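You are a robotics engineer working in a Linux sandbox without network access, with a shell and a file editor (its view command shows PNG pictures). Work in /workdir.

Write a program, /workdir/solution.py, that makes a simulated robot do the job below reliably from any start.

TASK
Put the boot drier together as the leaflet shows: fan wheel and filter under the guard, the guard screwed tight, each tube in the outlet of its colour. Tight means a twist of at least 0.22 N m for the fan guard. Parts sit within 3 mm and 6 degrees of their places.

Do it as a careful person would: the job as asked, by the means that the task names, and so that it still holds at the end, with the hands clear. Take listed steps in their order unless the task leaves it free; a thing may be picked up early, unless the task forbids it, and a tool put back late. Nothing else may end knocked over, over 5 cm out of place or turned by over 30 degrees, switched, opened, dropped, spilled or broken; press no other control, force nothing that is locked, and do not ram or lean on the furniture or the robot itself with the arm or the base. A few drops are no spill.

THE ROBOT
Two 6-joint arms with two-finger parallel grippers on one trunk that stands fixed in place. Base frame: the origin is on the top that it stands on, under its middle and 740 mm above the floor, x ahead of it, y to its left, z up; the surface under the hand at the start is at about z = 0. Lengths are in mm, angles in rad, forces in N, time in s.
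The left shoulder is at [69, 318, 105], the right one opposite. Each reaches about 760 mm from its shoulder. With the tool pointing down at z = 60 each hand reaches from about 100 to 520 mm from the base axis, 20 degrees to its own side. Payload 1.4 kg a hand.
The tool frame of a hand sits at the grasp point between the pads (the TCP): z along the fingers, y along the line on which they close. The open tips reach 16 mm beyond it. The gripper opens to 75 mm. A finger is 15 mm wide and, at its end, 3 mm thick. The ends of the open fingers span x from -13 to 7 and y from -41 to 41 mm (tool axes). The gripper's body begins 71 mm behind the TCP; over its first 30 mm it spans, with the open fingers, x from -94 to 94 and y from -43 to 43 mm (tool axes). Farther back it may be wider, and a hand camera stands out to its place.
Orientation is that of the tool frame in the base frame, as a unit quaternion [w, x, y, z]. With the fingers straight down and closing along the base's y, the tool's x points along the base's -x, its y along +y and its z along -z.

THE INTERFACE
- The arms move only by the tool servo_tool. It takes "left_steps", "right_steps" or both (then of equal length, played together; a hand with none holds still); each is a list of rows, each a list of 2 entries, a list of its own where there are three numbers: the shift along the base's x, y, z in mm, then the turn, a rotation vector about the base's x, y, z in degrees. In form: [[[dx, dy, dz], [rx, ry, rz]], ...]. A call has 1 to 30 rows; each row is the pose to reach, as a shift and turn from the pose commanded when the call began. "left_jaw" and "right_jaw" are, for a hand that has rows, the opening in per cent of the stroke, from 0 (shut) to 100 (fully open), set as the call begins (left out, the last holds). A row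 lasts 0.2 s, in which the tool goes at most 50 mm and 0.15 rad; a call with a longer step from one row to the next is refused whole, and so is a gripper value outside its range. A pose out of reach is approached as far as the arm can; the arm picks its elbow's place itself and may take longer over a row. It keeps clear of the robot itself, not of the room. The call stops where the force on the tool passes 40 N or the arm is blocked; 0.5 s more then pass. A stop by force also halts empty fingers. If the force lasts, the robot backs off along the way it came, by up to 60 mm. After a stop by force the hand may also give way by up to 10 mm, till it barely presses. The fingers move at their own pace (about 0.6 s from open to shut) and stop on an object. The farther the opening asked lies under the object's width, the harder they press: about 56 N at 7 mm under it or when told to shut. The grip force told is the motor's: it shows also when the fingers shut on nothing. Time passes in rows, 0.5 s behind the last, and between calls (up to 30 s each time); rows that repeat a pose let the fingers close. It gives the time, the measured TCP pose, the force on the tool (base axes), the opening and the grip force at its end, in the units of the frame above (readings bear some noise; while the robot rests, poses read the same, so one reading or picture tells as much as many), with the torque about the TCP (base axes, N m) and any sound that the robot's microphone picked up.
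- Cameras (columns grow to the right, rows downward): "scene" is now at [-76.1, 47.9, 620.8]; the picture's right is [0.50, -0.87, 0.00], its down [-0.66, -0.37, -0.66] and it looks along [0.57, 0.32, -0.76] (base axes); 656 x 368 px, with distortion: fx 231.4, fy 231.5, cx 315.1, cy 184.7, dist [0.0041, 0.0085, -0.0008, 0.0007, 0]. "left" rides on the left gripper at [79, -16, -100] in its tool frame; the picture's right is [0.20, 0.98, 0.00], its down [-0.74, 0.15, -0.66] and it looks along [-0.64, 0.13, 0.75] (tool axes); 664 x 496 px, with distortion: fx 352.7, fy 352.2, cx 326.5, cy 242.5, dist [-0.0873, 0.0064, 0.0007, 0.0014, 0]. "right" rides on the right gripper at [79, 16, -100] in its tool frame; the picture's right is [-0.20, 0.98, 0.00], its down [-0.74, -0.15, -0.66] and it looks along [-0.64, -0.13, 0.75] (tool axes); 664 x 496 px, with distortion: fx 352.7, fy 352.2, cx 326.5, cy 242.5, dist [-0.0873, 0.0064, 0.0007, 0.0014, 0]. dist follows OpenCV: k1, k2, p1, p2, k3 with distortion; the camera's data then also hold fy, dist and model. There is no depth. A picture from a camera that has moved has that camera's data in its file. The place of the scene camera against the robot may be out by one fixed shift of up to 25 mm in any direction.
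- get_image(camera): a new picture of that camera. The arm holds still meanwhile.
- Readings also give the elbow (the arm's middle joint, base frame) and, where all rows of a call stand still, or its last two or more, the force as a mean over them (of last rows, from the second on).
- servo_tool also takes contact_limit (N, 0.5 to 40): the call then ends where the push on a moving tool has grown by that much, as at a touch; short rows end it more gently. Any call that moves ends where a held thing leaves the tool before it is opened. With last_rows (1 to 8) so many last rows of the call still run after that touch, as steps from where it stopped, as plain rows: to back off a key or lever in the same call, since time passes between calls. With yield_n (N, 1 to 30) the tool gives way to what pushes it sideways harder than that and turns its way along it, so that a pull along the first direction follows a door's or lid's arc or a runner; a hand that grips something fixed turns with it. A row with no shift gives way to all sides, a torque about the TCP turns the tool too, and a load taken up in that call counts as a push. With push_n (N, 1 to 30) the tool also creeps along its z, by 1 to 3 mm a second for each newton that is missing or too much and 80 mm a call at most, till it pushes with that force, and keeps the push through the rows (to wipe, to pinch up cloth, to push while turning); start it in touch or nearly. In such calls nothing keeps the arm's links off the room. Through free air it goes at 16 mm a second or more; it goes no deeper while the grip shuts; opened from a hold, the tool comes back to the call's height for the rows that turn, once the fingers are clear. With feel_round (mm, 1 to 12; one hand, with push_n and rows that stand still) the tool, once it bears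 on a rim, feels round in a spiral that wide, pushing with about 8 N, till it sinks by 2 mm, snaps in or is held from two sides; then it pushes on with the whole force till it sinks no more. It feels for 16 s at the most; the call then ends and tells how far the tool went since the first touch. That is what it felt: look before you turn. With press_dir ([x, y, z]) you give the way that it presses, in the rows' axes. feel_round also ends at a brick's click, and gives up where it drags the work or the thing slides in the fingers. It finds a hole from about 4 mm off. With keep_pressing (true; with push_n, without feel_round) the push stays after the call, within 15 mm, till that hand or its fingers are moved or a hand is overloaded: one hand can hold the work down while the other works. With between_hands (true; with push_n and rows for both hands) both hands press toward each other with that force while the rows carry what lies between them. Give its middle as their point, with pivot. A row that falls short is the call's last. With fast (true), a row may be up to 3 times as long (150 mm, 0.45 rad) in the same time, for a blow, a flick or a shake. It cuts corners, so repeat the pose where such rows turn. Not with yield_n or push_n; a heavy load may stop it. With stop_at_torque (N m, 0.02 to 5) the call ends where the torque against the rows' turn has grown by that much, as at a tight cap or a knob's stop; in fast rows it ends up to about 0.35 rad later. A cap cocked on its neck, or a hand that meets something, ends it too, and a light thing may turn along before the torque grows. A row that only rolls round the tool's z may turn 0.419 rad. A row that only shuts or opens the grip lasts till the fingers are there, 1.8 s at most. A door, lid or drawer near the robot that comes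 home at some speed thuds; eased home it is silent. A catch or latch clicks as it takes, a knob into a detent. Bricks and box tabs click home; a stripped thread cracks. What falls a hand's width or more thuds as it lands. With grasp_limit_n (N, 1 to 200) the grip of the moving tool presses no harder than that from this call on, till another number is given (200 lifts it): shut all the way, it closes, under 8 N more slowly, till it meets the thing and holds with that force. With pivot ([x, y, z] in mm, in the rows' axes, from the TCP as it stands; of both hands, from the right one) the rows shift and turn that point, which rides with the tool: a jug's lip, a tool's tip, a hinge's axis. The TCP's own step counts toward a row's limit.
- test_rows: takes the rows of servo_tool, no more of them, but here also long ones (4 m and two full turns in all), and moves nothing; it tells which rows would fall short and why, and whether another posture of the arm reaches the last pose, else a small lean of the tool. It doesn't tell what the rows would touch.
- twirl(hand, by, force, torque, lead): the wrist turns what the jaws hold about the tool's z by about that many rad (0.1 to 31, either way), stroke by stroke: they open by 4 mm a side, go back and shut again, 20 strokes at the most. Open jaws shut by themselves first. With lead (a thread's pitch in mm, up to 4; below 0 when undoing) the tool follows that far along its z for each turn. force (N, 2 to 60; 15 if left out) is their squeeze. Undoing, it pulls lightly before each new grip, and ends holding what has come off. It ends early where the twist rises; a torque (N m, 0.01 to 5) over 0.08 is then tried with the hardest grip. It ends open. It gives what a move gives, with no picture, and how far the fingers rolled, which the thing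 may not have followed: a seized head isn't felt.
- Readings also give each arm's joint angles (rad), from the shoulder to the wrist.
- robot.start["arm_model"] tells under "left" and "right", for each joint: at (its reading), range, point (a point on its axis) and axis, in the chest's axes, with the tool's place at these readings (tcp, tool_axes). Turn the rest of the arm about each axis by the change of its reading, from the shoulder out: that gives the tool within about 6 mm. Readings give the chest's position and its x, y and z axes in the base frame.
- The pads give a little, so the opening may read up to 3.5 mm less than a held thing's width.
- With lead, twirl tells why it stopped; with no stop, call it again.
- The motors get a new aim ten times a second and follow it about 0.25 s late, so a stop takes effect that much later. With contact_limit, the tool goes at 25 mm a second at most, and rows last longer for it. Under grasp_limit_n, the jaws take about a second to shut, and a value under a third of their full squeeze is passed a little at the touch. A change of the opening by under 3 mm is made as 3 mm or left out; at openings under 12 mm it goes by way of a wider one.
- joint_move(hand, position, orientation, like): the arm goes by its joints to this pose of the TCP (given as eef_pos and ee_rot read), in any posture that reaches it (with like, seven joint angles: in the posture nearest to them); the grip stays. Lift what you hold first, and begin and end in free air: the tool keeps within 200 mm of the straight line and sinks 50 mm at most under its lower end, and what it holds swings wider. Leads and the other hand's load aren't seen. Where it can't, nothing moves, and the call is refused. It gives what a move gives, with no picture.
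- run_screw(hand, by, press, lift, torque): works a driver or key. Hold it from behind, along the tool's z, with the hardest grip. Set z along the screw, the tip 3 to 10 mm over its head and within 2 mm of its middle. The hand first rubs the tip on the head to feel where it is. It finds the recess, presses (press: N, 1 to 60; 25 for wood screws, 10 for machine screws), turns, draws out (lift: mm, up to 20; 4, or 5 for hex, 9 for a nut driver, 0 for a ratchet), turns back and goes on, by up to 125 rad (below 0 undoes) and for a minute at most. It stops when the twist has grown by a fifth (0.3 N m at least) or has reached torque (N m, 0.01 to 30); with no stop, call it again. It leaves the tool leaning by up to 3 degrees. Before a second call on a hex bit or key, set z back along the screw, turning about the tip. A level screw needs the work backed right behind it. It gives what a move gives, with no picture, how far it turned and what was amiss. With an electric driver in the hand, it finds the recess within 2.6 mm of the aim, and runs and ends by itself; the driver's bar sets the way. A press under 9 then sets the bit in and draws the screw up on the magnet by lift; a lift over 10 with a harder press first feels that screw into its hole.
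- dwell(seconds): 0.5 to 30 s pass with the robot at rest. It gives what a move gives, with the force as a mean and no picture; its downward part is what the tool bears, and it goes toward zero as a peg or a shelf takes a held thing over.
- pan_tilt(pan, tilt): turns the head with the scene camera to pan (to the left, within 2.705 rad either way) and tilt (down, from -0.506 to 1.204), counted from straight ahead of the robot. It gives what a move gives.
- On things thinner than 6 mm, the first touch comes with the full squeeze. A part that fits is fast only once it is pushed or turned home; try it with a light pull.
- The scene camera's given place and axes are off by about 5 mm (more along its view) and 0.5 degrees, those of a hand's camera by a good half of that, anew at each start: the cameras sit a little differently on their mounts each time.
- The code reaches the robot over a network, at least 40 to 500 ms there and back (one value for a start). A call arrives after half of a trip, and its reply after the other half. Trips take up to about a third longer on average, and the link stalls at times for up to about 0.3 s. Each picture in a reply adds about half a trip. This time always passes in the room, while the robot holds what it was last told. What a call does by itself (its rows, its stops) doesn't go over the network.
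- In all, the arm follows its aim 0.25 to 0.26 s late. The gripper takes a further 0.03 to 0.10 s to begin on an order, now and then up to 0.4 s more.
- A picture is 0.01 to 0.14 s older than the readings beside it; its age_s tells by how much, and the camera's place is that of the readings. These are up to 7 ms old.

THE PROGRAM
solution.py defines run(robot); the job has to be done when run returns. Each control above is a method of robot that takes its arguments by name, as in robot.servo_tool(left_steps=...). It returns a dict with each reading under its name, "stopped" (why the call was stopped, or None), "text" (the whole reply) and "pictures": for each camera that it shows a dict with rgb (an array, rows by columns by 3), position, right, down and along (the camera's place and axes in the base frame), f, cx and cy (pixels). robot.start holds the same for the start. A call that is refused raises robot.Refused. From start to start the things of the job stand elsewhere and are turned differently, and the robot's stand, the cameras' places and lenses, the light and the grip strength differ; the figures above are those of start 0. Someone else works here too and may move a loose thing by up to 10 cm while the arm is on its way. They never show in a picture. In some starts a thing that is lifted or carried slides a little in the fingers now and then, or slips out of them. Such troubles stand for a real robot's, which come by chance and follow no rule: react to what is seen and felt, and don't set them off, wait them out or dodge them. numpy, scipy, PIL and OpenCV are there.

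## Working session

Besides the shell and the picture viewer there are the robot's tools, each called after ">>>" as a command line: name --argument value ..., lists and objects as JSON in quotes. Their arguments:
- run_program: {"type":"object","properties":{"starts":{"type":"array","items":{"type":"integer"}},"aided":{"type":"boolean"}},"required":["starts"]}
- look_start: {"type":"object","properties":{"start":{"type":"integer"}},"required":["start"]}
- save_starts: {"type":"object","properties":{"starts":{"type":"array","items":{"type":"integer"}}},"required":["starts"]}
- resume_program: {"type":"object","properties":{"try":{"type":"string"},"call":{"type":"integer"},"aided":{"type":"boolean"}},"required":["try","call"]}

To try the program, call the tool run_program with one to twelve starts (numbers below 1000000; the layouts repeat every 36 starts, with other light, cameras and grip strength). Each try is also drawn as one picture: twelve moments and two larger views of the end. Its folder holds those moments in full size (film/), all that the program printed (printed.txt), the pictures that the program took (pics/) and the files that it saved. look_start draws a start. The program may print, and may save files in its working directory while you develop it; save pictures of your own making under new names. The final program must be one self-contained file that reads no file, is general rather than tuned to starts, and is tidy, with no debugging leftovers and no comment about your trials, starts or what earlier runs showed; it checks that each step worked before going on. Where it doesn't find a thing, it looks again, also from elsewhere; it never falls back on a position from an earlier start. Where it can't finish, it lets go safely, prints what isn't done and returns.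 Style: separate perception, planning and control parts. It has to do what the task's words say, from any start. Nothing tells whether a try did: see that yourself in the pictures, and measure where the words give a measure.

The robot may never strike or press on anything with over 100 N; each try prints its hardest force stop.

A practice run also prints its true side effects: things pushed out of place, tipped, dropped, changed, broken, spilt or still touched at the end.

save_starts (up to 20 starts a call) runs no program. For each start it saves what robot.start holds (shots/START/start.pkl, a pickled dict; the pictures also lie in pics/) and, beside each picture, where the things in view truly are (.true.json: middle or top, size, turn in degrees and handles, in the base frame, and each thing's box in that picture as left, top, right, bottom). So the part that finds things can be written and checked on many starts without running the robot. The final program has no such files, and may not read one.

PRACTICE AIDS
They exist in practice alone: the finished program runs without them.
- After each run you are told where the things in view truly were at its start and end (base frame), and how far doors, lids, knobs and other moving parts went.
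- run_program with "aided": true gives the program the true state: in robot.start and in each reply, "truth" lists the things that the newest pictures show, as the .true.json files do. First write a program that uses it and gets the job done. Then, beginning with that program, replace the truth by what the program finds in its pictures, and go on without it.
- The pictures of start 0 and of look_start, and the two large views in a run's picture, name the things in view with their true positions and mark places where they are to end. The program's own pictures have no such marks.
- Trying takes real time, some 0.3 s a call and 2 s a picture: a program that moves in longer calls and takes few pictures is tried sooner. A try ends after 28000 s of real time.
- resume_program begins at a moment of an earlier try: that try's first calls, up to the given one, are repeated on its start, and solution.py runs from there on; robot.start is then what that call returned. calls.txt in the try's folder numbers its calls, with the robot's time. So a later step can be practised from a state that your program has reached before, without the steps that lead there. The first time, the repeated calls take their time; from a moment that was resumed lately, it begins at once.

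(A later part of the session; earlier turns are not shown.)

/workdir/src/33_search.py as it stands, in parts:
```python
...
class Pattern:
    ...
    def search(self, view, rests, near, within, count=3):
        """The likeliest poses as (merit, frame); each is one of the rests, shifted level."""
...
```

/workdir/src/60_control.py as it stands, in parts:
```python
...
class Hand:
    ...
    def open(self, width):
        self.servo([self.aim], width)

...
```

>>> run_program --starts '[1008,1009,1010,1011,1012,1013,1014,1015,1016,1017,1018,1019]'

```text
start 1008: the program ran to its end; ended at 691 s after 433 calls; force stops 0; side effects: none; picture: runs/029_start1008/film.png
truly, at the start (base frame, mm): fan wheel middle [381.0, 386.0, 10.0], turned -122.0 degrees; air filter middle [333.0, 331.0, 6.0], turned -120.0 degrees; charcoal pot middle [343.0, 433.0, 15.0], turned -97.0 degrees; charcoal pot middle [234.0, 355.0, 15.0], turned -172.0 degrees; glove tube middle [547.0, 583.0, 45.0], turned -95.0 degrees; glove nozzle middle [265.0, 28.0, 42.0], turned -115.0 degrees; boot tube middle [626.0, 576.0, 60.0], turned -95.0 degrees; boot nozzle middle [337.0, -6.0, 37.0], turned -115.0 degrees; boot tube middle [620.0, 506.0, 60.0], turned -95.0 degrees; boot nozzle middle [307.0, -69.0, 37.0], turned -115.0 degrees; glove tube middle [541.0, 513.0, 45.0], turned -95.0 degrees; glove nozzle middle [235.0, -35.0, 42.0], turned -115.0 degrees; fan guard middle [257.0, 274.0, 10.0], turned -127.0 degrees; nozzle holder middle [286.0, -21.0, 11.0], turned -115.0 degrees; tube board middle [583.0, 544.0, 11.0], turned -95.0 degrees
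truly, at the end (base frame, mm): air filter middle [432.0, 233.0, 72.0], turned -133.0 degrees; charcoal pot middle [484.0, 333.0, 60.0], turned -120.0 degrees; charcoal pot middle [332.0, 180.0, 60.0], turned 150.0 degrees; glove tube middle [351.0, 116.0, 80.0], turned -155.0 degrees; glove nozzle middle [548.0, 314.0, 135.0], turned -56.0 degrees; boot tube middle [396.0, 160.0, 95.0], turned -135.0 degrees; boot nozzle middle [396.0, 161.0, 160.0], turned -85.0 degrees; boot tube middle [504.0, 270.0, 95.0], turned -114.0 degrees; boot nozzle middle [504.0, 270.0, 160.0], turned -55.0 degrees; glove tube middle [548.0, 314.0, 80.0], turned -125.0 degrees; glove nozzle middle [350.0, 116.0, 135.0], turned -85.0 degrees; fan guard middle [432.0, 233.0, 71.0], turned -147.0 degrees; nozzle holder middle [285.0, -20.0, 11.0], turned -115.0 degrees; blower base middle [432.0, 233.0, 35.0], turned -135.0 degrees
calls 434 mishaps {}

start 1009: the program ran to its end; ended at 706 s after 438 calls; force stops 0; side effects: none; picture: runs/029_start1009/film.png
truly, at the start (base frame, mm): fan wheel middle [443.0, 409.0, 10.0], turned -123.0 degrees; air filter middle [339.0, 338.0, 6.0], turned -129.0 degrees; charcoal pot middle [398.0, 440.0, 15.0], turned -135.0 degrees; charcoal pot middle [192.0, 238.0, 15.0], turned -145.0 degrees; glove tube middle [575.0, 586.0, 45.0], turned -131.0 degrees; glove nozzle middle [221.0, 74.0, 42.0], turned -136.0 degrees; boot tube middle [636.0, 534.0, 60.0], turned -131.0 degrees; boot nozzle middle [277.0, 17.0, 37.0], turned -136.0 degrees; boot tube middle [591.0, 481.0, 60.0], turned -131.0 degrees; boot nozzle middle [227.0, -32.0, 37.0], turned -136.0 degrees; glove tube middle [530.0, 533.0, 45.0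], turned -131.0 degrees; glove nozzle middle [171.0, 25.0, 42.0], turned -136.0 degrees; fan guard middle [293.0, 253.0, 10.0], turned -144.0 degrees; leaflet middle [621.0, -17.0, 133.0], turned -137.0 degrees; nozzle holder middle [224.0, 21.0, 11.0], turned -136.0 degrees; tube board middle [583.0, 533.0, 11.0], turned -131.0 degrees
truly, at the end (base frame, mm): air filter middle [432.0, 233.0, 72.0], turned -145.0 degrees; charcoal pot middle [484.0, 333.0, 60.0], turned -150.0 degrees; charcoal pot middle [332.0, 180.0, 60.0], turned -169.0 degrees; glove tube middle [351.0, 116.0, 80.0], turned 173.0 degrees; glove nozzle middle [351.0, 116.0, 135.0], turned -115.0 degrees; boot tube middle [395.0, 160.0, 95.0], turned -171.0 degrees; boot nozzle middle [394.0, 160.0, 160.0], turned -95.0 degrees; boot tube middle [504.0, 270.0, 95.0], turned -155.0 degrees; boot nozzle middle [504.0, 270.0, 160.0], turned -55.0 degrees; glove tube middle [549.0, 314.0, 80.0], turned -155.0 degrees; glove nozzle middle [548.0, 314.0, 135.0], turned -65.0 degrees; fan guard middle [431.0, 233.0, 71.0], turned -123.0 degrees; blower base middle [431.0, 233.0, 35.0], turned -135.0 degrees; leaflet middle [621.0, -17.0, 133.0], turned -137.0 degrees; nozzle holder middle [224.0, 21.0, 11.0], turned -136.0 degrees
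calls 439 mishaps {}

start 1010: the program ran to its end; ended at 938 s after 452 calls; force stops 0; side effects: none; picture: runs/029_start1010/film.png
truly, at the start (base frame, mm): fan wheel middle [426.0, 390.0, 10.0], turned -126.0 degrees; air filter middle [338.0, 345.0, 6.0], turned -143.0 degrees; charcoal pot middle [405.0, 482.0, 15.0], turned -112.0 degrees; charcoal pot middle [212.0, 330.0, 15.0], turned -149.0 degrees; glove tube middle [598.0, 551.0, 45.0], turned -109.0 degrees; glove nozzle middle [155.0, 149.0, 42.0], turned -130.0 degrees; boot tube middle [674.0, 525.0, 60.0], turned -109.0 degrees; boot nozzle middle [217.0, 97.0, 37.0], turned -130.0 degrees; boot tube middle [650.0, 459.0, 60.0], turned -109.0 degrees; boot nozzle middle [172.0, 44.0, 37.0], turned -130.0 degrees; glove tube middle [575.0, 485.0, 45.0], turned -109.0 degrees; glove nozzle middle [110.0, 95.0, 42.0], turned -130.0 degrees; fan guard middle [279.0, 243.0, 10.0], turned -138.0 degrees
truly, at the end (base frame, mm): air filter middle [431.0, 233.0, 72.0], turned -167.0 degrees; charcoal pot middle [485.0, 333.0, 60.0], turned -137.0 degrees; charcoal pot middle [332.0, 180.0, 60.0], turned 158.0 degrees; glove tube middle [351.0, 117.0, 80.0], turned -171.0 degrees; glove nozzle middle [351.0, 117.0, 135.0], turned -126.0 degrees; boot tube middle [396.0, 160.0, 95.0], turned -156.0 degrees; boot nozzle middle [396.0, 161.0, 160.0], turned -106.0 degrees; boot tube middle [504.0, 270.0, 95.0], turned -125.0 degrees; boot nozzle middle [504.0, 270.0, 160.0], turned -54.0 degrees; glove tube middle [548.0, 314.0, 80.0], turned -134.0 degrees; glove nozzle middle [548.0, 314.0, 135.0], turned 5.0 degrees; fan guard middle [432.0, 233.0, 71.0], turned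 -127.0 degrees; blower base middle [432.0, 233.0, 35.0], turned -135.0 degrees; nozzle holder middle [164.0, 96.0, 11.0], turned -130.0 degrees
calls 453 mishaps {}

start 1011: the program ran to its end; ended at 843 s after 445 calls; force stops 0; side effects: none; picture: runs/029_start1011/film.png
truly, at the start (base frame, mm): fan wheel middle [428.0, 429.0, 10.0], turned -139.0 degrees; air filter middle [325.0, 331.0, 6.0], turned -136.0 degrees; charcoal pot middle [490.0, 477.0, 15.0], turned -114.0 degrees; charcoal pot middle [209.0, 134.0, 15.0], turned -129.0 degrees; glove tube middle [623.0, 504.0, 45.0], turned -127.0 degrees; glove nozzle middle [273.0, 66.0, 42.0], turned -128.0 degrees; boot tube middle [687.0, 455.0, 60.0], turned -127.0 degrees; boot nozzle middle [336.0, 16.0, 37.0], turned -128.0 degrees; boot tube middle [645.0, 400.0, 60.0], turned -127.0 degrees; boot nozzle middle [292.0, -39.0, 37.0], turned -128.0 degrees; glove tube middle [581.0, 448.0, 45.0], turned -127.0 degrees; glove nozzle middle [229.0, 11.0, 42.0], turned -128.0 degrees; fan guard middle [265.0, 280.0, 10.0], turned -150.0 degrees; nozzle holder middle [283.0, 13.0, 11.0], turned -128.0 degrees; leaflet middle [605.0, -15.0, 133.0], turned -122.0 degrees
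truly, at the end (base frame, mm): air filter middle [432.0, 233.0, 72.0], turned -152.0 degrees; charcoal pot middle [332.0, 181.0, 60.0], turned -165.0 degrees; charcoal pot middle [485.0, 333.0, 60.0], turned -74.0 degrees; glove tube middle [351.0, 116.0, 80.0], turned 176.0 degrees; glove nozzle middle [351.0, 117.0, 135.0], turned -115.0 degrees; boot tube middle [395.0, 161.0, 95.0], turned -168.0 degrees; boot nozzle middle [395.0, 161.0, 160.0], turned -105.0 degrees; boot tube middle [505.0, 270.0, 95.0], turned -145.0 degrees; boot nozzle middle [505.0, 270.0, 160.0], turned -55.0 degrees; glove tube middle [548.0, 314.0, 80.0], turned -135.0 degrees; glove nozzle middle [548.0, 314.0, 135.0], turned -65.0 degrees; fan guard middle [432.0, 233.0, 71.0], turned -162.0 degrees; blower base middle [432.0, 233.0, 35.0], turned -135.0 degrees; nozzle holder middle [282.0, 14.0, 11.0], turned -128.0 degrees; leaflet middle [605.0, -15.0, 133.0], turned -122.0 degrees
calls 446 mishaps {}

start 1012: the program ran to its end; ended at 841 s after 448 calls; force stops 0; side effects: none; picture: runs/029_start1012/film.png
truly, at the start (base frame, mm): fan wheel middle [234.0, -161.0, 10.0], turned -55.0 degrees; air filter middle [284.0, -245.0, 6.0], turned -67.0 degrees; charcoal pot middle [156.0, -149.0, 15.0], turned -27.0 degrees; charcoal pot middle [310.0, -362.0, 15.0], turned -11.0 degrees; glove tube middle [162.0, 68.0, 45.0], turned -42.0 degrees; glove nozzle middle [633.0, -332.0, 42.0], turned -61.0 degrees; boot tube middle [215.0, 128.0, 60.0], turned -42.0 degrees; boot nozzle middle [704.0, -294.0, 37.0], turned -61.0 degrees; boot tube middle [267.0, 81.0, 60.0], turned -42.0 degrees; boot nozzle middle [737.0, -355.0, 37.0], turned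 -61.0 degrees; glove tube middle [214.0, 22.0, 45.0], turned -42.0 degrees; fan guard middle [357.0, -294.0, 10.0], turned -50.0 degrees; blower base middle [403.0, -134.0, 35.0], turned -45.0 degrees; tube board middle [215.0, 75.0, 11.0], turned -42.0 degrees; nozzle holder middle [685.0, -344.0, 11.0], turned -61.0 degrees; leaflet middle [557.0, 82.0, 133.0], turned -55.0 degrees
truly, at the end (base frame, mm): air filter middle [404.0, -134.0, 72.0], turned -55.0 degrees; charcoal pot middle [456.0, -234.0, 60.0], turned -79.0 degrees; charcoal pot middle [303.0, -81.0, 60.0], turned 52.0 degrees; glove tube middle [323.0, -17.0, 80.0], turned -78.0 degrees; glove nozzle middle [323.0, -17.0, 135.0], turned -15.0 degrees; boot tube middle [367.0, -61.0, 95.0], turned -76.0 degrees; boot nozzle middle [368.0, -61.0, 160.0], turned -26.0 degrees; boot tube middle [477.0, -170.0, 95.0], turned -82.0 degrees; boot nozzle middle [477.0, -170.0, 160.0], turned -55.0 degrees; glove tube middle [520.0, -215.0, 80.0], turned -95.0 degrees; glove nozzle middle [520.0, -215.0, 135.0], turned -34.0 degrees; fan guard middle [403.0, -134.0, 71.0], turned -38.0 degrees; tube board middle [215.0, 75.0, 11.0], turned -42.0 degrees; blower base middle [403.0, -134.0, 35.0], turned -45.0 degrees; leaflet middle [557.0, 82.0, 133.0], turned -55.0 degrees
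calls 449 mishaps {}

start 1013: the program ran to its end; ended at 775 s after 447 calls; force stops 0; side effects: none; picture: runs/029_start1013/film.png
truly, at the start (base frame, mm): fan wheel middle [393.0, 391.0, 10.0], turned -141.0 degrees; air filter middle [343.0, 347.0, 6.0], turned -133.0 degrees; charcoal pot middle [489.0, 425.0, 15.0], turned -141.0 degrees; charcoal pot middle [263.0, 197.0, 15.0], turned -126.0 degrees; glove tube middle [633.0, 449.0, 45.0], turned -113.0 degrees; glove nozzle middle [180.0, 72.0, 42.0], turned -144.0 degrees; boot tube middle [707.0, 418.0, 60.0], turned -113.0 degrees; boot nozzle middle [228.0, 8.0, 37.0], turned -144.0 degrees; boot tube middle [679.0, 354.0, 60.0], turned -113.0 degrees; boot nozzle middle [171.0, -34.0, 37.0], turned -144.0 degrees; glove tube middle [606.0, 385.0, 45.0], turned -113.0 degrees; glove nozzle middle [124.0, 31.0, 42.0], turned -144.0 degrees; fan guard middle [261.0, 284.0, 10.0], turned -146.0 degrees; leaflet middle [573.0, 36.0, 133.0], turned -135.0 degrees; nozzle holder middle [176.0, 19.0, 11.0], turned -144.0 degrees
truly, at the end (base frame, mm): air filter middle [432.0, 233.0, 72.0], turned -154.0 degrees; charcoal pot middle [332.0, 180.0, 60.0], turned -140.0 degrees; charcoal pot middle [484.0, 333.0, 60.0], turned -90.0 degrees; glove tube middle [351.0, 117.0, 80.0], turned -170.0 degrees; glove nozzle middle [549.0, 313.0, 135.0], turned -75.0 degrees; boot tube middle [395.0, 161.0, 95.0], turned -142.0 degrees; boot nozzle middle [504.0, 270.0, 160.0], turned -95.0 degrees; boot tube middle [504.0, 270.0, 95.0], turned -104.0 degrees; boot nozzle middle [395.0, 161.0, 160.0], turned -95.0 degrees; glove tube middle [549.0, 314.0, 80.0], turned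 -115.0 degrees; glove nozzle middle [351.0, 117.0, 135.0], turned -104.0 degrees; fan guard middle [432.0, 234.0, 71.0], turned -170.0 degrees; blower base middle [432.0, 234.0, 35.0], turned -135.0 degrees; leaflet middle [573.0, 36.0, 133.0], turned -135.0 degrees; nozzle holder middle [177.0, 20.0, 11.0], turned -144.0 degrees
calls 448 mishaps {}

start 1014: the program ran to its end; ended at 815 s after 444 calls; force stops 0; side effects: none; picture: runs/029_start1014/film.png
truly, at the start (base frame, mm): fan wheel middle [256.0, -225.0, 10.0], turned -57.0 degrees; air filter middle [309.0, -290.0, 6.0], turned -33.0 degrees; charcoal pot middle [222.0, -172.0, 15.0], turned -22.0 degrees; charcoal pot middle [577.0, -358.0, 15.0], turned -24.0 degrees; glove tube middle [108.0, -64.0, 45.0], turned -30.0 degrees; glove nozzle middle [655.0, -423.0, 42.0], turned -22.0 degrees; boot tube middle [148.0, 5.0, 60.0], turned -30.0 degrees; boot nozzle middle [685.0, -349.0, 37.0], turned -22.0 degrees; boot tube middle [209.0, -30.0, 60.0], turned -30.0 degrees; boot nozzle middle [750.0, -375.0, 37.0], turned -22.0 degrees; glove tube middle [169.0, -99.0, 45.0], turned -30.0 degrees; fan guard middle [355.0, -399.0, 10.0], turned -29.0 degrees; blower base middle [403.0, -205.0, 35.0], turned -45.0 degrees; leaflet middle [596.0, -37.0, 133.0], turned -40.0 degrees; nozzle holder middle [702.0, -399.0, 11.0], turned -22.0 degrees; tube board middle [158.0, -47.0, 11.0], turned -30.0 degrees
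truly, at the end (base frame, mm): air filter middle [404.0, -205.0, 72.0], turned -19.0 degrees; charcoal pot middle [303.0, -152.0, 60.0], turned -26.0 degrees; charcoal pot middle [456.0, -304.0, 60.0], turned -11.0 degrees; glove tube middle [520.0, -286.0, 80.0], turned -105.0 degrees; glove nozzle middle [323.0, -87.0, 135.0], turned 35.0 degrees; boot tube middle [476.0, -241.0, 95.0], turned -95.0 degrees; boot nozzle middle [368.0, -131.0, 160.0], turned -5.0 degrees; boot tube middle [367.0, -132.0, 95.0], turned -52.0 degrees; boot nozzle middle [476.0, -241.0, 160.0], turned -15.0 degrees; glove tube middle [323.0, -87.0, 80.0], turned -45.0 degrees; glove nozzle middle [520.0, -286.0, 135.0], turned 6.0 degrees; fan guard middle [403.0, -205.0, 71.0], turned -9.0 degrees; blower base middle [403.0, -205.0, 35.0], turned -45.0 degrees; leaflet middle [596.0, -37.0, 133.0], turned -40.0 degrees; tube board middle [158.0, -48.0, 11.0], turned -30.0 degrees
calls 445 mishaps {}

start 1015: the program ran to its end; ended at 772 s after 440 calls; force stops 0; side effects: none; picture: runs/029_start1015/film.png
truly, at the start (base frame, mm): fan wheel middle [217.0, -98.0, 10.0], turned -38.0 degrees; air filter middle [289.0, -225.0, 6.0], turned -40.0 degrees; charcoal pot middle [194.0, -200.0, 15.0], turned -85.0 degrees; charcoal pot middle [422.0, -293.0, 15.0], turned -19.0 degrees; glove tube middle [96.0, 36.0, 45.0], turned -36.0 degrees; glove nozzle middle [611.0, -403.0, 42.0], turned -7.0 degrees; boot tube middle [143.0, 100.0, 60.0], turned -36.0 degrees; boot nozzle middle [621.0, -323.0, 37.0], turned -7.0 degrees; boot tube middle [200.0, 59.0, 60.0], turned -36.0 degrees; boot nozzle middle [691.0, -332.0, 37.0], turned -7.0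 degrees; glove tube middle [152.0, -6.0, 45.0], turned -36.0 degrees; glove nozzle middle [681.0, -411.0, 42.0], turned -7.0 degrees; fan guard middle [351.0, -314.0, 10.0], turned -34.0 degrees; blower base middle [403.0, -134.0, 35.0], turned -45.0 degrees; nozzle holder middle [651.0, -367.0, 11.0], turned -7.0 degrees; tube board middle [148.0, 47.0, 11.0], turned -36.0 degrees
truly, at the end (base frame, mm): air filter middle [403.0, -134.0, 72.0], turned -35.0 degrees; charcoal pot middle [456.0, -234.0, 60.0], turned -88.0 degrees; charcoal pot middle [304.0, -82.0, 60.0], turned 0.0 degrees; glove tube middle [323.0, -17.0, 80.0], turned -73.0 degrees; glove nozzle middle [323.0, -16.0, 135.0], turned 46.0 degrees; boot tube middle [367.0, -62.0, 95.0], turned -79.0 degrees; boot nozzle middle [367.0, -62.0, 160.0], turned 35.0 degrees; boot tube middle [476.0, -170.0, 95.0], turned -84.0 degrees; boot nozzle middle [476.0, -170.0, 160.0], turned 15.0 degrees; glove tube middle [520.0, -215.0, 80.0], turned -104.0 degrees; glove nozzle middle [521.0, -215.0, 135.0], turned 6.0 degrees; fan guard middle [403.0, -134.0, 71.0], turned -20.0 degrees; blower base middle [403.0, -134.0, 35.0], turned -45.0 degrees; tube board middle [148.0, 47.0, 11.0], turned -36.0 degrees; leaflet middle [698.0, -4.0, 133.0], turned -39.0 degrees
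calls 441 mishaps {}

start 1016: the program ran to its end; ended at 743 s after 439 calls; force stops 0; side effects: none; picture: runs/029_start1016/film.png
truly, at the start (base frame, mm): fan wheel middle [399.0, 393.0, 10.0], turned -126.0 degrees; air filter middle [345.0, 326.0, 6.0], turned -131.0 degrees; charcoal pot middle [486.0, 465.0, 15.0], turned -138.0 degrees; charcoal pot middle [193.0, 239.0, 15.0], turned -147.0 degrees; glove tube middle [703.0, 441.0, 45.0], turned -113.0 degrees; glove nozzle middle [155.0, 74.0, 42.0], turned -124.0 degrees; boot tube middle [777.0, 410.0, 60.0], turned -113.0 degrees; boot nozzle middle [221.0, 30.0, 37.0], turned -124.0 degrees; boot tube middle [750.0, 345.0, 60.0], turned -113.0 degrees; boot nozzle middle [182.0, -29.0, 37.0], turned -124.0 degrees; glove tube middle [676.0, 376.0, 45.0], turned -113.0 degrees; glove nozzle middle [116.0, 16.0, 42.0], turned -124.0 degrees; fan guard middle [295.0, 257.0, 10.0], turned -131.0 degrees; blower base middle [431.0, 233.0, 35.0], turned -135.0 degrees; leaflet middle [539.0, -65.0, 133.0], turned -149.0 degrees; tube board middle [727.0, 393.0, 11.0], turned -113.0 degrees
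truly, at the end (base frame, mm): air filter middle [432.0, 234.0, 72.0], turned -148.0 degrees; charcoal pot middle [484.0, 333.0, 60.0], turned -157.0 degrees; charcoal pot middle [332.0, 180.0, 60.0], turned -171.0 degrees; glove tube middle [548.0, 314.0, 80.0], turned -99.0 degrees; glove nozzle middle [351.0, 116.0, 135.0], turned -86.0 degrees; boot tube middle [395.0, 161.0, 95.0], turned -126.0 degrees; boot nozzle middle [395.0, 161.0, 160.0], turned -85.0 degrees; boot tube middle [505.0, 270.0, 95.0], turned -107.0 degrees; boot nozzle middle [505.0, 270.0, 160.0], turned -45.0 degrees; glove tube middle [351.0, 116.0, 80.0], turned -133.0 degrees; glove nozzle middle [548.0, 314.0, 135.0], turned -45.0 degrees; fan guard middle [432.0, 233.0, 71.0], turned -120.0 degrees; leaflet middle [539.0, -65.0, 133.0], turned -149.0 degrees; blower base middle [432.0, 233.0, 35.0], turned -135.0 degrees; nozzle holder middle [169.0, 23.0, 11.0], turned -124.0 degrees
calls 440 mishaps {}

start 1017: the program ran to its end; ended at 809 s after 432 calls; force stops 0; side effects: none; picture: runs/029_start1017/film.png
truly, at the start (base frame, mm): fan wheel middle [398.0, 394.0, 10.0], turned -111.0 degrees; air filter middle [338.0, 335.0, 6.0], turned -112.0 degrees; charcoal pot middle [350.0, 461.0, 15.0], turned -159.0 degrees; charcoal pot middle [272.0, 71.0, 15.0], turned -154.0 degrees; glove tube middle [573.0, 532.0, 45.0], turned -112.0 degrees; glove nozzle middle [128.0, 113.0, 42.0], turned -132.0 degrees; boot tube middle [647.0, 503.0, 60.0], turned -112.0 degrees; boot nozzle middle [187.0, 59.0, 37.0], turned -132.0 degrees; boot tube middle [622.0, 438.0, 60.0], turned -112.0 degrees; boot nozzle middle [140.0, 7.0, 37.0], turned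 -132.0 degrees; glove tube middle [547.0, 467.0, 45.0], turned -112.0 degrees; glove nozzle middle [81.0, 61.0, 42.0], turned -132.0 degrees; fan guard middle [264.0, 264.0, 10.0], turned -127.0 degrees; leaflet middle [584.0, -34.0, 133.0], turned -141.0 degrees
truly, at the end (base frame, mm): air filter middle [432.0, 233.0, 72.0], turned -128.0 degrees; charcoal pot middle [485.0, 333.0, 60.0], turned 170.0 degrees; charcoal pot middle [332.0, 181.0, 60.0], turned -137.0 degrees; glove tube middle [350.0, 117.0, 80.0], turned -172.0 degrees; glove nozzle middle [350.0, 117.0, 135.0], turned -95.0 degrees; boot tube middle [395.0, 161.0, 95.0], turned -156.0 degrees; boot nozzle middle [396.0, 161.0, 160.0], turned -95.0 degrees; boot tube middle [504.0, 270.0, 95.0], turned -135.0 degrees; boot nozzle middle [504.0, 270.0, 160.0], turned -46.0 degrees; glove tube middle [548.0, 314.0, 80.0], turned -135.0 degrees; glove nozzle middle [549.0, 314.0, 135.0], turned -45.0 degrees; fan guard middle [432.0, 234.0, 71.0], turned -142.0 degrees; leaflet middle [584.0, -34.0, 133.0], turned -141.0 degrees; blower base middle [432.0, 234.0, 35.0], turned -135.0 degrees; nozzle holder middle [134.0, 60.0, 11.0], turned -132.0 degrees
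calls 433 mishaps {}

start 1018: the program ran to its end; ended at 765 s after 462 calls; force stops 0; side effects: none; picture: runs/029_start1018/film.png
truly, at the start (base frame, mm): fan wheel middle [377.0, 414.0, 10.0], turned -155.0 degrees; air filter middle [314.0, 356.0, 6.0], turned -114.0 degrees; charcoal pot middle [455.0, 471.0, 15.0], turned -149.0 degrees; charcoal pot middle [178.0, 234.0, 15.0], turned -169.0 degrees; glove tube middle [635.0, 544.0, 45.0], turned -102.0 degrees; glove nozzle middle [195.0, 110.0, 42.0], turned -145.0 degrees; boot tube middle [713.0, 527.0, 60.0], turned -102.0 degrees; boot nozzle middle [241.0, 45.0, 37.0], turned -145.0 degrees; boot tube middle [699.0, 459.0, 60.0], turned -102.0 degrees; boot nozzle middle [184.0, 5.0, 37.0], turned -145.0 degrees; glove tube middle [620.0, 475.0, 45.0], turned -102.0 degrees; glove nozzle middle [138.0, 70.0, 42.0], turned -145.0 degrees; fan guard middle [251.0, 269.0, 10.0], turned -138.0 degrees; blower base middle [431.0, 233.0, 35.0], turned -135.0 degrees; nozzle holder middle [189.0, 57.0, 11.0], turned -145.0 degrees; leaflet middle [640.0, 52.0, 133.0], turned -129.0 degrees
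truly, at the end (base frame, mm): air filter middle [432.0, 233.0, 72.0], turned -159.0 degrees; charcoal pot middle [485.0, 333.0, 60.0], turned -169.0 degrees; charcoal pot middle [332.0, 180.0, 60.0], turned 156.0 degrees; glove tube middle [351.0, 116.0, 80.0], turned -154.0 degrees; glove nozzle middle [350.0, 116.0, 135.0], turned -125.0 degrees; boot tube middle [395.0, 161.0, 95.0], turned -144.0 degrees; boot nozzle middle [504.0, 270.0, 160.0], turned -95.0 degrees; boot tube middle [504.0, 270.0, 95.0], turned -126.0 degrees; boot nozzle middle [395.0, 161.0, 160.0], turned -105.0 degrees; glove tube middle [549.0, 314.0, 80.0], turned -113.0 degrees; glove nozzle middle [549.0, 314.0, 135.0], turned -65.0 degrees; fan guard middle [432.0, 233.0, 71.0], turned -148.0 degrees; blower base middle [432.0, 233.0, 35.0], turned -135.0 degrees; nozzle holder middle [189.0, 58.0, 11.0], turned -145.0 degrees; leaflet middle [640.0, 52.0, 133.0], turned -129.0 degrees
calls 463 mishaps {'air filter is not where it was': 1}

start 1019: the program ran to its end; ended at 740 s after 454 calls; force stops 0; side effects: none; picture: runs/029_start1019/film.png
truly, at the start (base frame, mm): fan wheel middle [421.0, 422.0, 10.0], turned -131.0 degrees; air filter middle [327.0, 341.0, 6.0], turned -156.0 degrees; charcoal pot middle [578.0, 418.0, 15.0], turned -130.0 degrees; charcoal pot middle [210.0, 151.0, 15.0], turned -157.0 degrees; glove tube middle [720.0, 473.0, 45.0], turned -135.0 degrees; glove nozzle middle [231.0, 59.0, 42.0], turned -121.0 degrees; boot tube middle [776.0, 416.0, 60.0], turned -135.0 degrees; boot nozzle middle [299.0, 18.0, 37.0], turned -121.0 degrees; boot tube middle [726.0, 367.0, 60.0], turned -135.0 degrees; boot nozzle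 middle [263.0, -42.0, 37.0], turned -121.0 degrees; glove tube middle [670.0, 424.0, 45.0], turned -135.0 degrees; glove nozzle middle [194.0, -1.0, 42.0], turned -121.0 degrees; fan guard middle [263.0, 247.0, 10.0], turned -149.0 degrees; nozzle holder middle [247.0, 8.0, 11.0], turned -121.0 degrees; leaflet middle [656.0, 42.0, 133.0], turned -124.0 degrees
truly, at the end (base frame, mm): air filter middle [431.0, 233.0, 72.0], turned -175.0 degrees; charcoal pot middle [332.0, 180.0, 60.0], turned -169.0 degrees; charcoal pot middle [484.0, 333.0, 60.0], turned -107.0 degrees; glove tube middle [350.0, 116.0, 80.0], turned 176.0 degrees; glove nozzle middle [350.0, 116.0, 135.0], turned -95.0 degrees; boot tube middle [395.0, 161.0, 95.0], turned 172.0 degrees; boot nozzle middle [395.0, 161.0, 160.0], turned -94.0 degrees; boot tube middle [504.0, 270.0, 95.0], turned -126.0 degrees; boot nozzle middle [505.0, 270.0, 160.0], turned -55.0 degrees; glove tube middle [548.0, 314.0, 80.0], turned -144.0 degrees; glove nozzle middle [549.0, 314.0, 135.0], turned -45.0 degrees; fan guard middle [431.0, 233.0, 71.0], turned 174.0 degrees; blower base middle [431.0, 233.0, 35.0], turned -135.0 degrees; nozzle holder middle [247.0, 8.0, 11.0], turned -121.0 degrees; leaflet middle [656.0, 42.0, 133.0], turned -124.0 degrees
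calls 455 mishaps {'fan guard is not where it was': 1}
```

```bash
cd /workdir && cat dev/tw.py; grep -h "  wound" runs/029_*/notes.txt; grep -ih "crack\|thud\|sound" runs/029_*/notes.txt | sed 's/.* g [0-9.]* //' | sort | uniq -c | head; grep -c STIRRED runs/029_*/notes.txt | tr '\n' ' '; python - <<'E'
import re,glob
for d in sorted(glob.glob('/workdir/runs/029_*')):
    L=open(d+'/notes.txt').read().split('\n');i=[k for k,l in enumerate(L) if l.startswith('  range')][0];j=[k for k,l in enumerate(L) if l.startswith('  wound')][0]
    print(d[-4:],' '.join(('|' if 'jaw' in l else re.search(r'Tz (\S+)',l)[1].replace('0.','.')) for l in L[i+1:j] if ' 30r ' not in l)[-150:])
E
```

```text
import sys,pickle,glob,numpy as np
L=pickle.load(open(f'/workdir/runs/{sys.argv[1]}/log.pkl','rb'));a,b=map(int,sys.argv[2:4]);o=[]
for n,(k,kw,r) in enumerate(L):
    if a<=n<=b and k=='servo_tool':
        h='left' if 'left_steps' in kw else 'right'
        g=[t for t in r.get('truth',[]) if t['name']=='fan guard']
        o.append(f"{n}:{'J' if h+'_jaw' in kw else ''}{kw[h+'_steps'][-1][1][2]:.0f}/{r[h+'_torque'][2]:.2f}/{r[h+'_grip_force']:.0f}/{g[0]['yaw'] if g else 0:.0f}")
print(' '.join(o))
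  wound 12.91 [0.07, 0.2, 0.61, 0.74] 0.14
  wound 12.91 [0.11, 0.22, 0.72, 0.87] 0.13
  wound 12.91 [0.13, 0.35, 0.82, 1.09] 0.13
  wound 12.91 [0.12, 0.34, 0.79, 0.85] 0.13
  wound 12.82 [0.54, 0.45, 0.57, 0.6] 0.13
  wound 12.91 [0.05, 0.26, 0.81, 0.76] 0.12
  wound 12.93 [0.23, 0.48, 0.59, 0.81] 0.12
  wound 12.91 [0.14, 0.15, 0.68, 0.8] 0.14
  wound 12.91 [0.09, 0.22, 0.79, 0.95] 0.13
  wound 12.91 [0.06, 0.22, 0.91, 0.85] 0.13
  wound 12.91 [0.13, 0.15, 0.68, 0.88] 0.12
  wound 12.91 [0.11, 0.19, 0.72, 0.83] 0.13
runs/029_start1008/notes.txt:0 runs/029_start1009/notes.txt:0 runs/029_start1010/notes.txt:0 runs/029_start1011/notes.txt:0 runs/029_start1012/notes.txt:0 runs/029_start1013/notes.txt:0 runs/029_start1014/notes.txt:0 runs/029_start1015/notes.txt:0 runs/029_start1016/notes.txt:1 runs/029_start1017/notes.txt:1 runs/029_start1018/notes.txt:0 runs/029_start1019/notes.txt:1 1008  | .07 .05 .10 .04 .08 .07 .07 .04 .06 | | .07 .03 .09 .05 .10 .03 .08 .09 .11 .06 .03 .09 .10 .06 .10 .06 .04 .10 .02 | | .04 .06 .06 .07 .20 .61 .74
1009  .07 .07 .06 .09 .09 .09 .08 .04 .03 | | .09 .13 .05 .12 .08 .06 .05 .06 .03 -.01 .09 .06 .09 .07 .06 .08 .09 .11 -.01 | | .02 .10 .04 .11 .22 .72 .87
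1010  .05 .07 .09 .12 .13 .09 .09 .08 .05 | | .04 .10 .12 .00 .11 .03 .06 .05 .08 -.02 .08 .07 .07 .07 .05 .07 .07 .15 .08 | | .02 .15 .08 .13 .35 .82 1.09
1011  | .09 .07 .08 .06 .08 .06 .05 .07 .05 | | .08 .08 .06 .08 .11 .11 .03 .07 .07 .13 .08 .11 .05 .08 .03 .03 .02 .04 .01 | | .02 .08 .06 .12 .34 .79 .85
1012  .06 .11 .13 .05 .10 .06 .11 -.08 | | .08 .03 .09 .09 .08 .05 .06 .13 .04 .10 .08 .04 .09 .08 .10 .03 .08 .00 -.01 | | .06 .07 .03 .10 .54 .45 .57 .60
1013 | .02 .10 .10 .08 .11 .04 .05 .08 -.07 | | .07 .12 .06 .07 .05 .04 .05 .06 .06 .00 .03 .03 .10 .07 .10 .00 .02 .03 .04 | | .04 .05 .08 .05 .26 .81 .76
1014  -.07 | | .07 .09 .05 .07 .06 .11 .11 .12 .05 -.04 | | .10 .09 .07 .09 .06 .09 .10 .09 .12 .09 .08 .05 .08 .05 .12 .04 .12 .11 .09 .07 .23 .48 .59 .81
1015  .07 .07 .08 .07 .06 .07 .05 .07 .09 | | .11 .09 .04 .11 .07 .10 .04 .03 .06 .02 .04 .02 .08 -.03 .05 .07 .07 .01 -.10 | | .08 .06 .10 .14 .15 .68 .80
1016  | .06 .04 .08 .08 .06 .13 .12 .07 .02 | | .05 .09 .07 .10 .07 .11 .08 .05 .07 .07 .07 .09 .05 .07 .04 .03 .04 .10 .00 | | .03 .06 .04 .09 .22 .79 .95
1017  .01 .05 .06 .08 .06 .04 .06 .08 -.02 | | .06 .06 .05 .07 .02 .09 .09 .05 .08 .07 .09 .13 .10 -.05 .07 .05 .08 .05 .04 | | .04 .05 .07 .06 .22 .91 .85
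1018  .07 .04 .04 .07 .04 .04 .06 .04 -.03 | | .07 .07 .06 .09 .11 .11 .07 .04 .07 .09 .03 .10 .05 .04 .08 .08 .12 .05 -.02 | | .05 .09 .08 .13 .15 .68 .88
1019 | .12 .10 .09 .09 .13 .07 .07 .07 -.01 | | .11 .12 .08 .07 .13 .05 .05 .03 .10 .10 .07 .13 .10 .09 .06 .07 .07 .08 .01 | | .11 .11 .07 .11 .19 .72 .83
```

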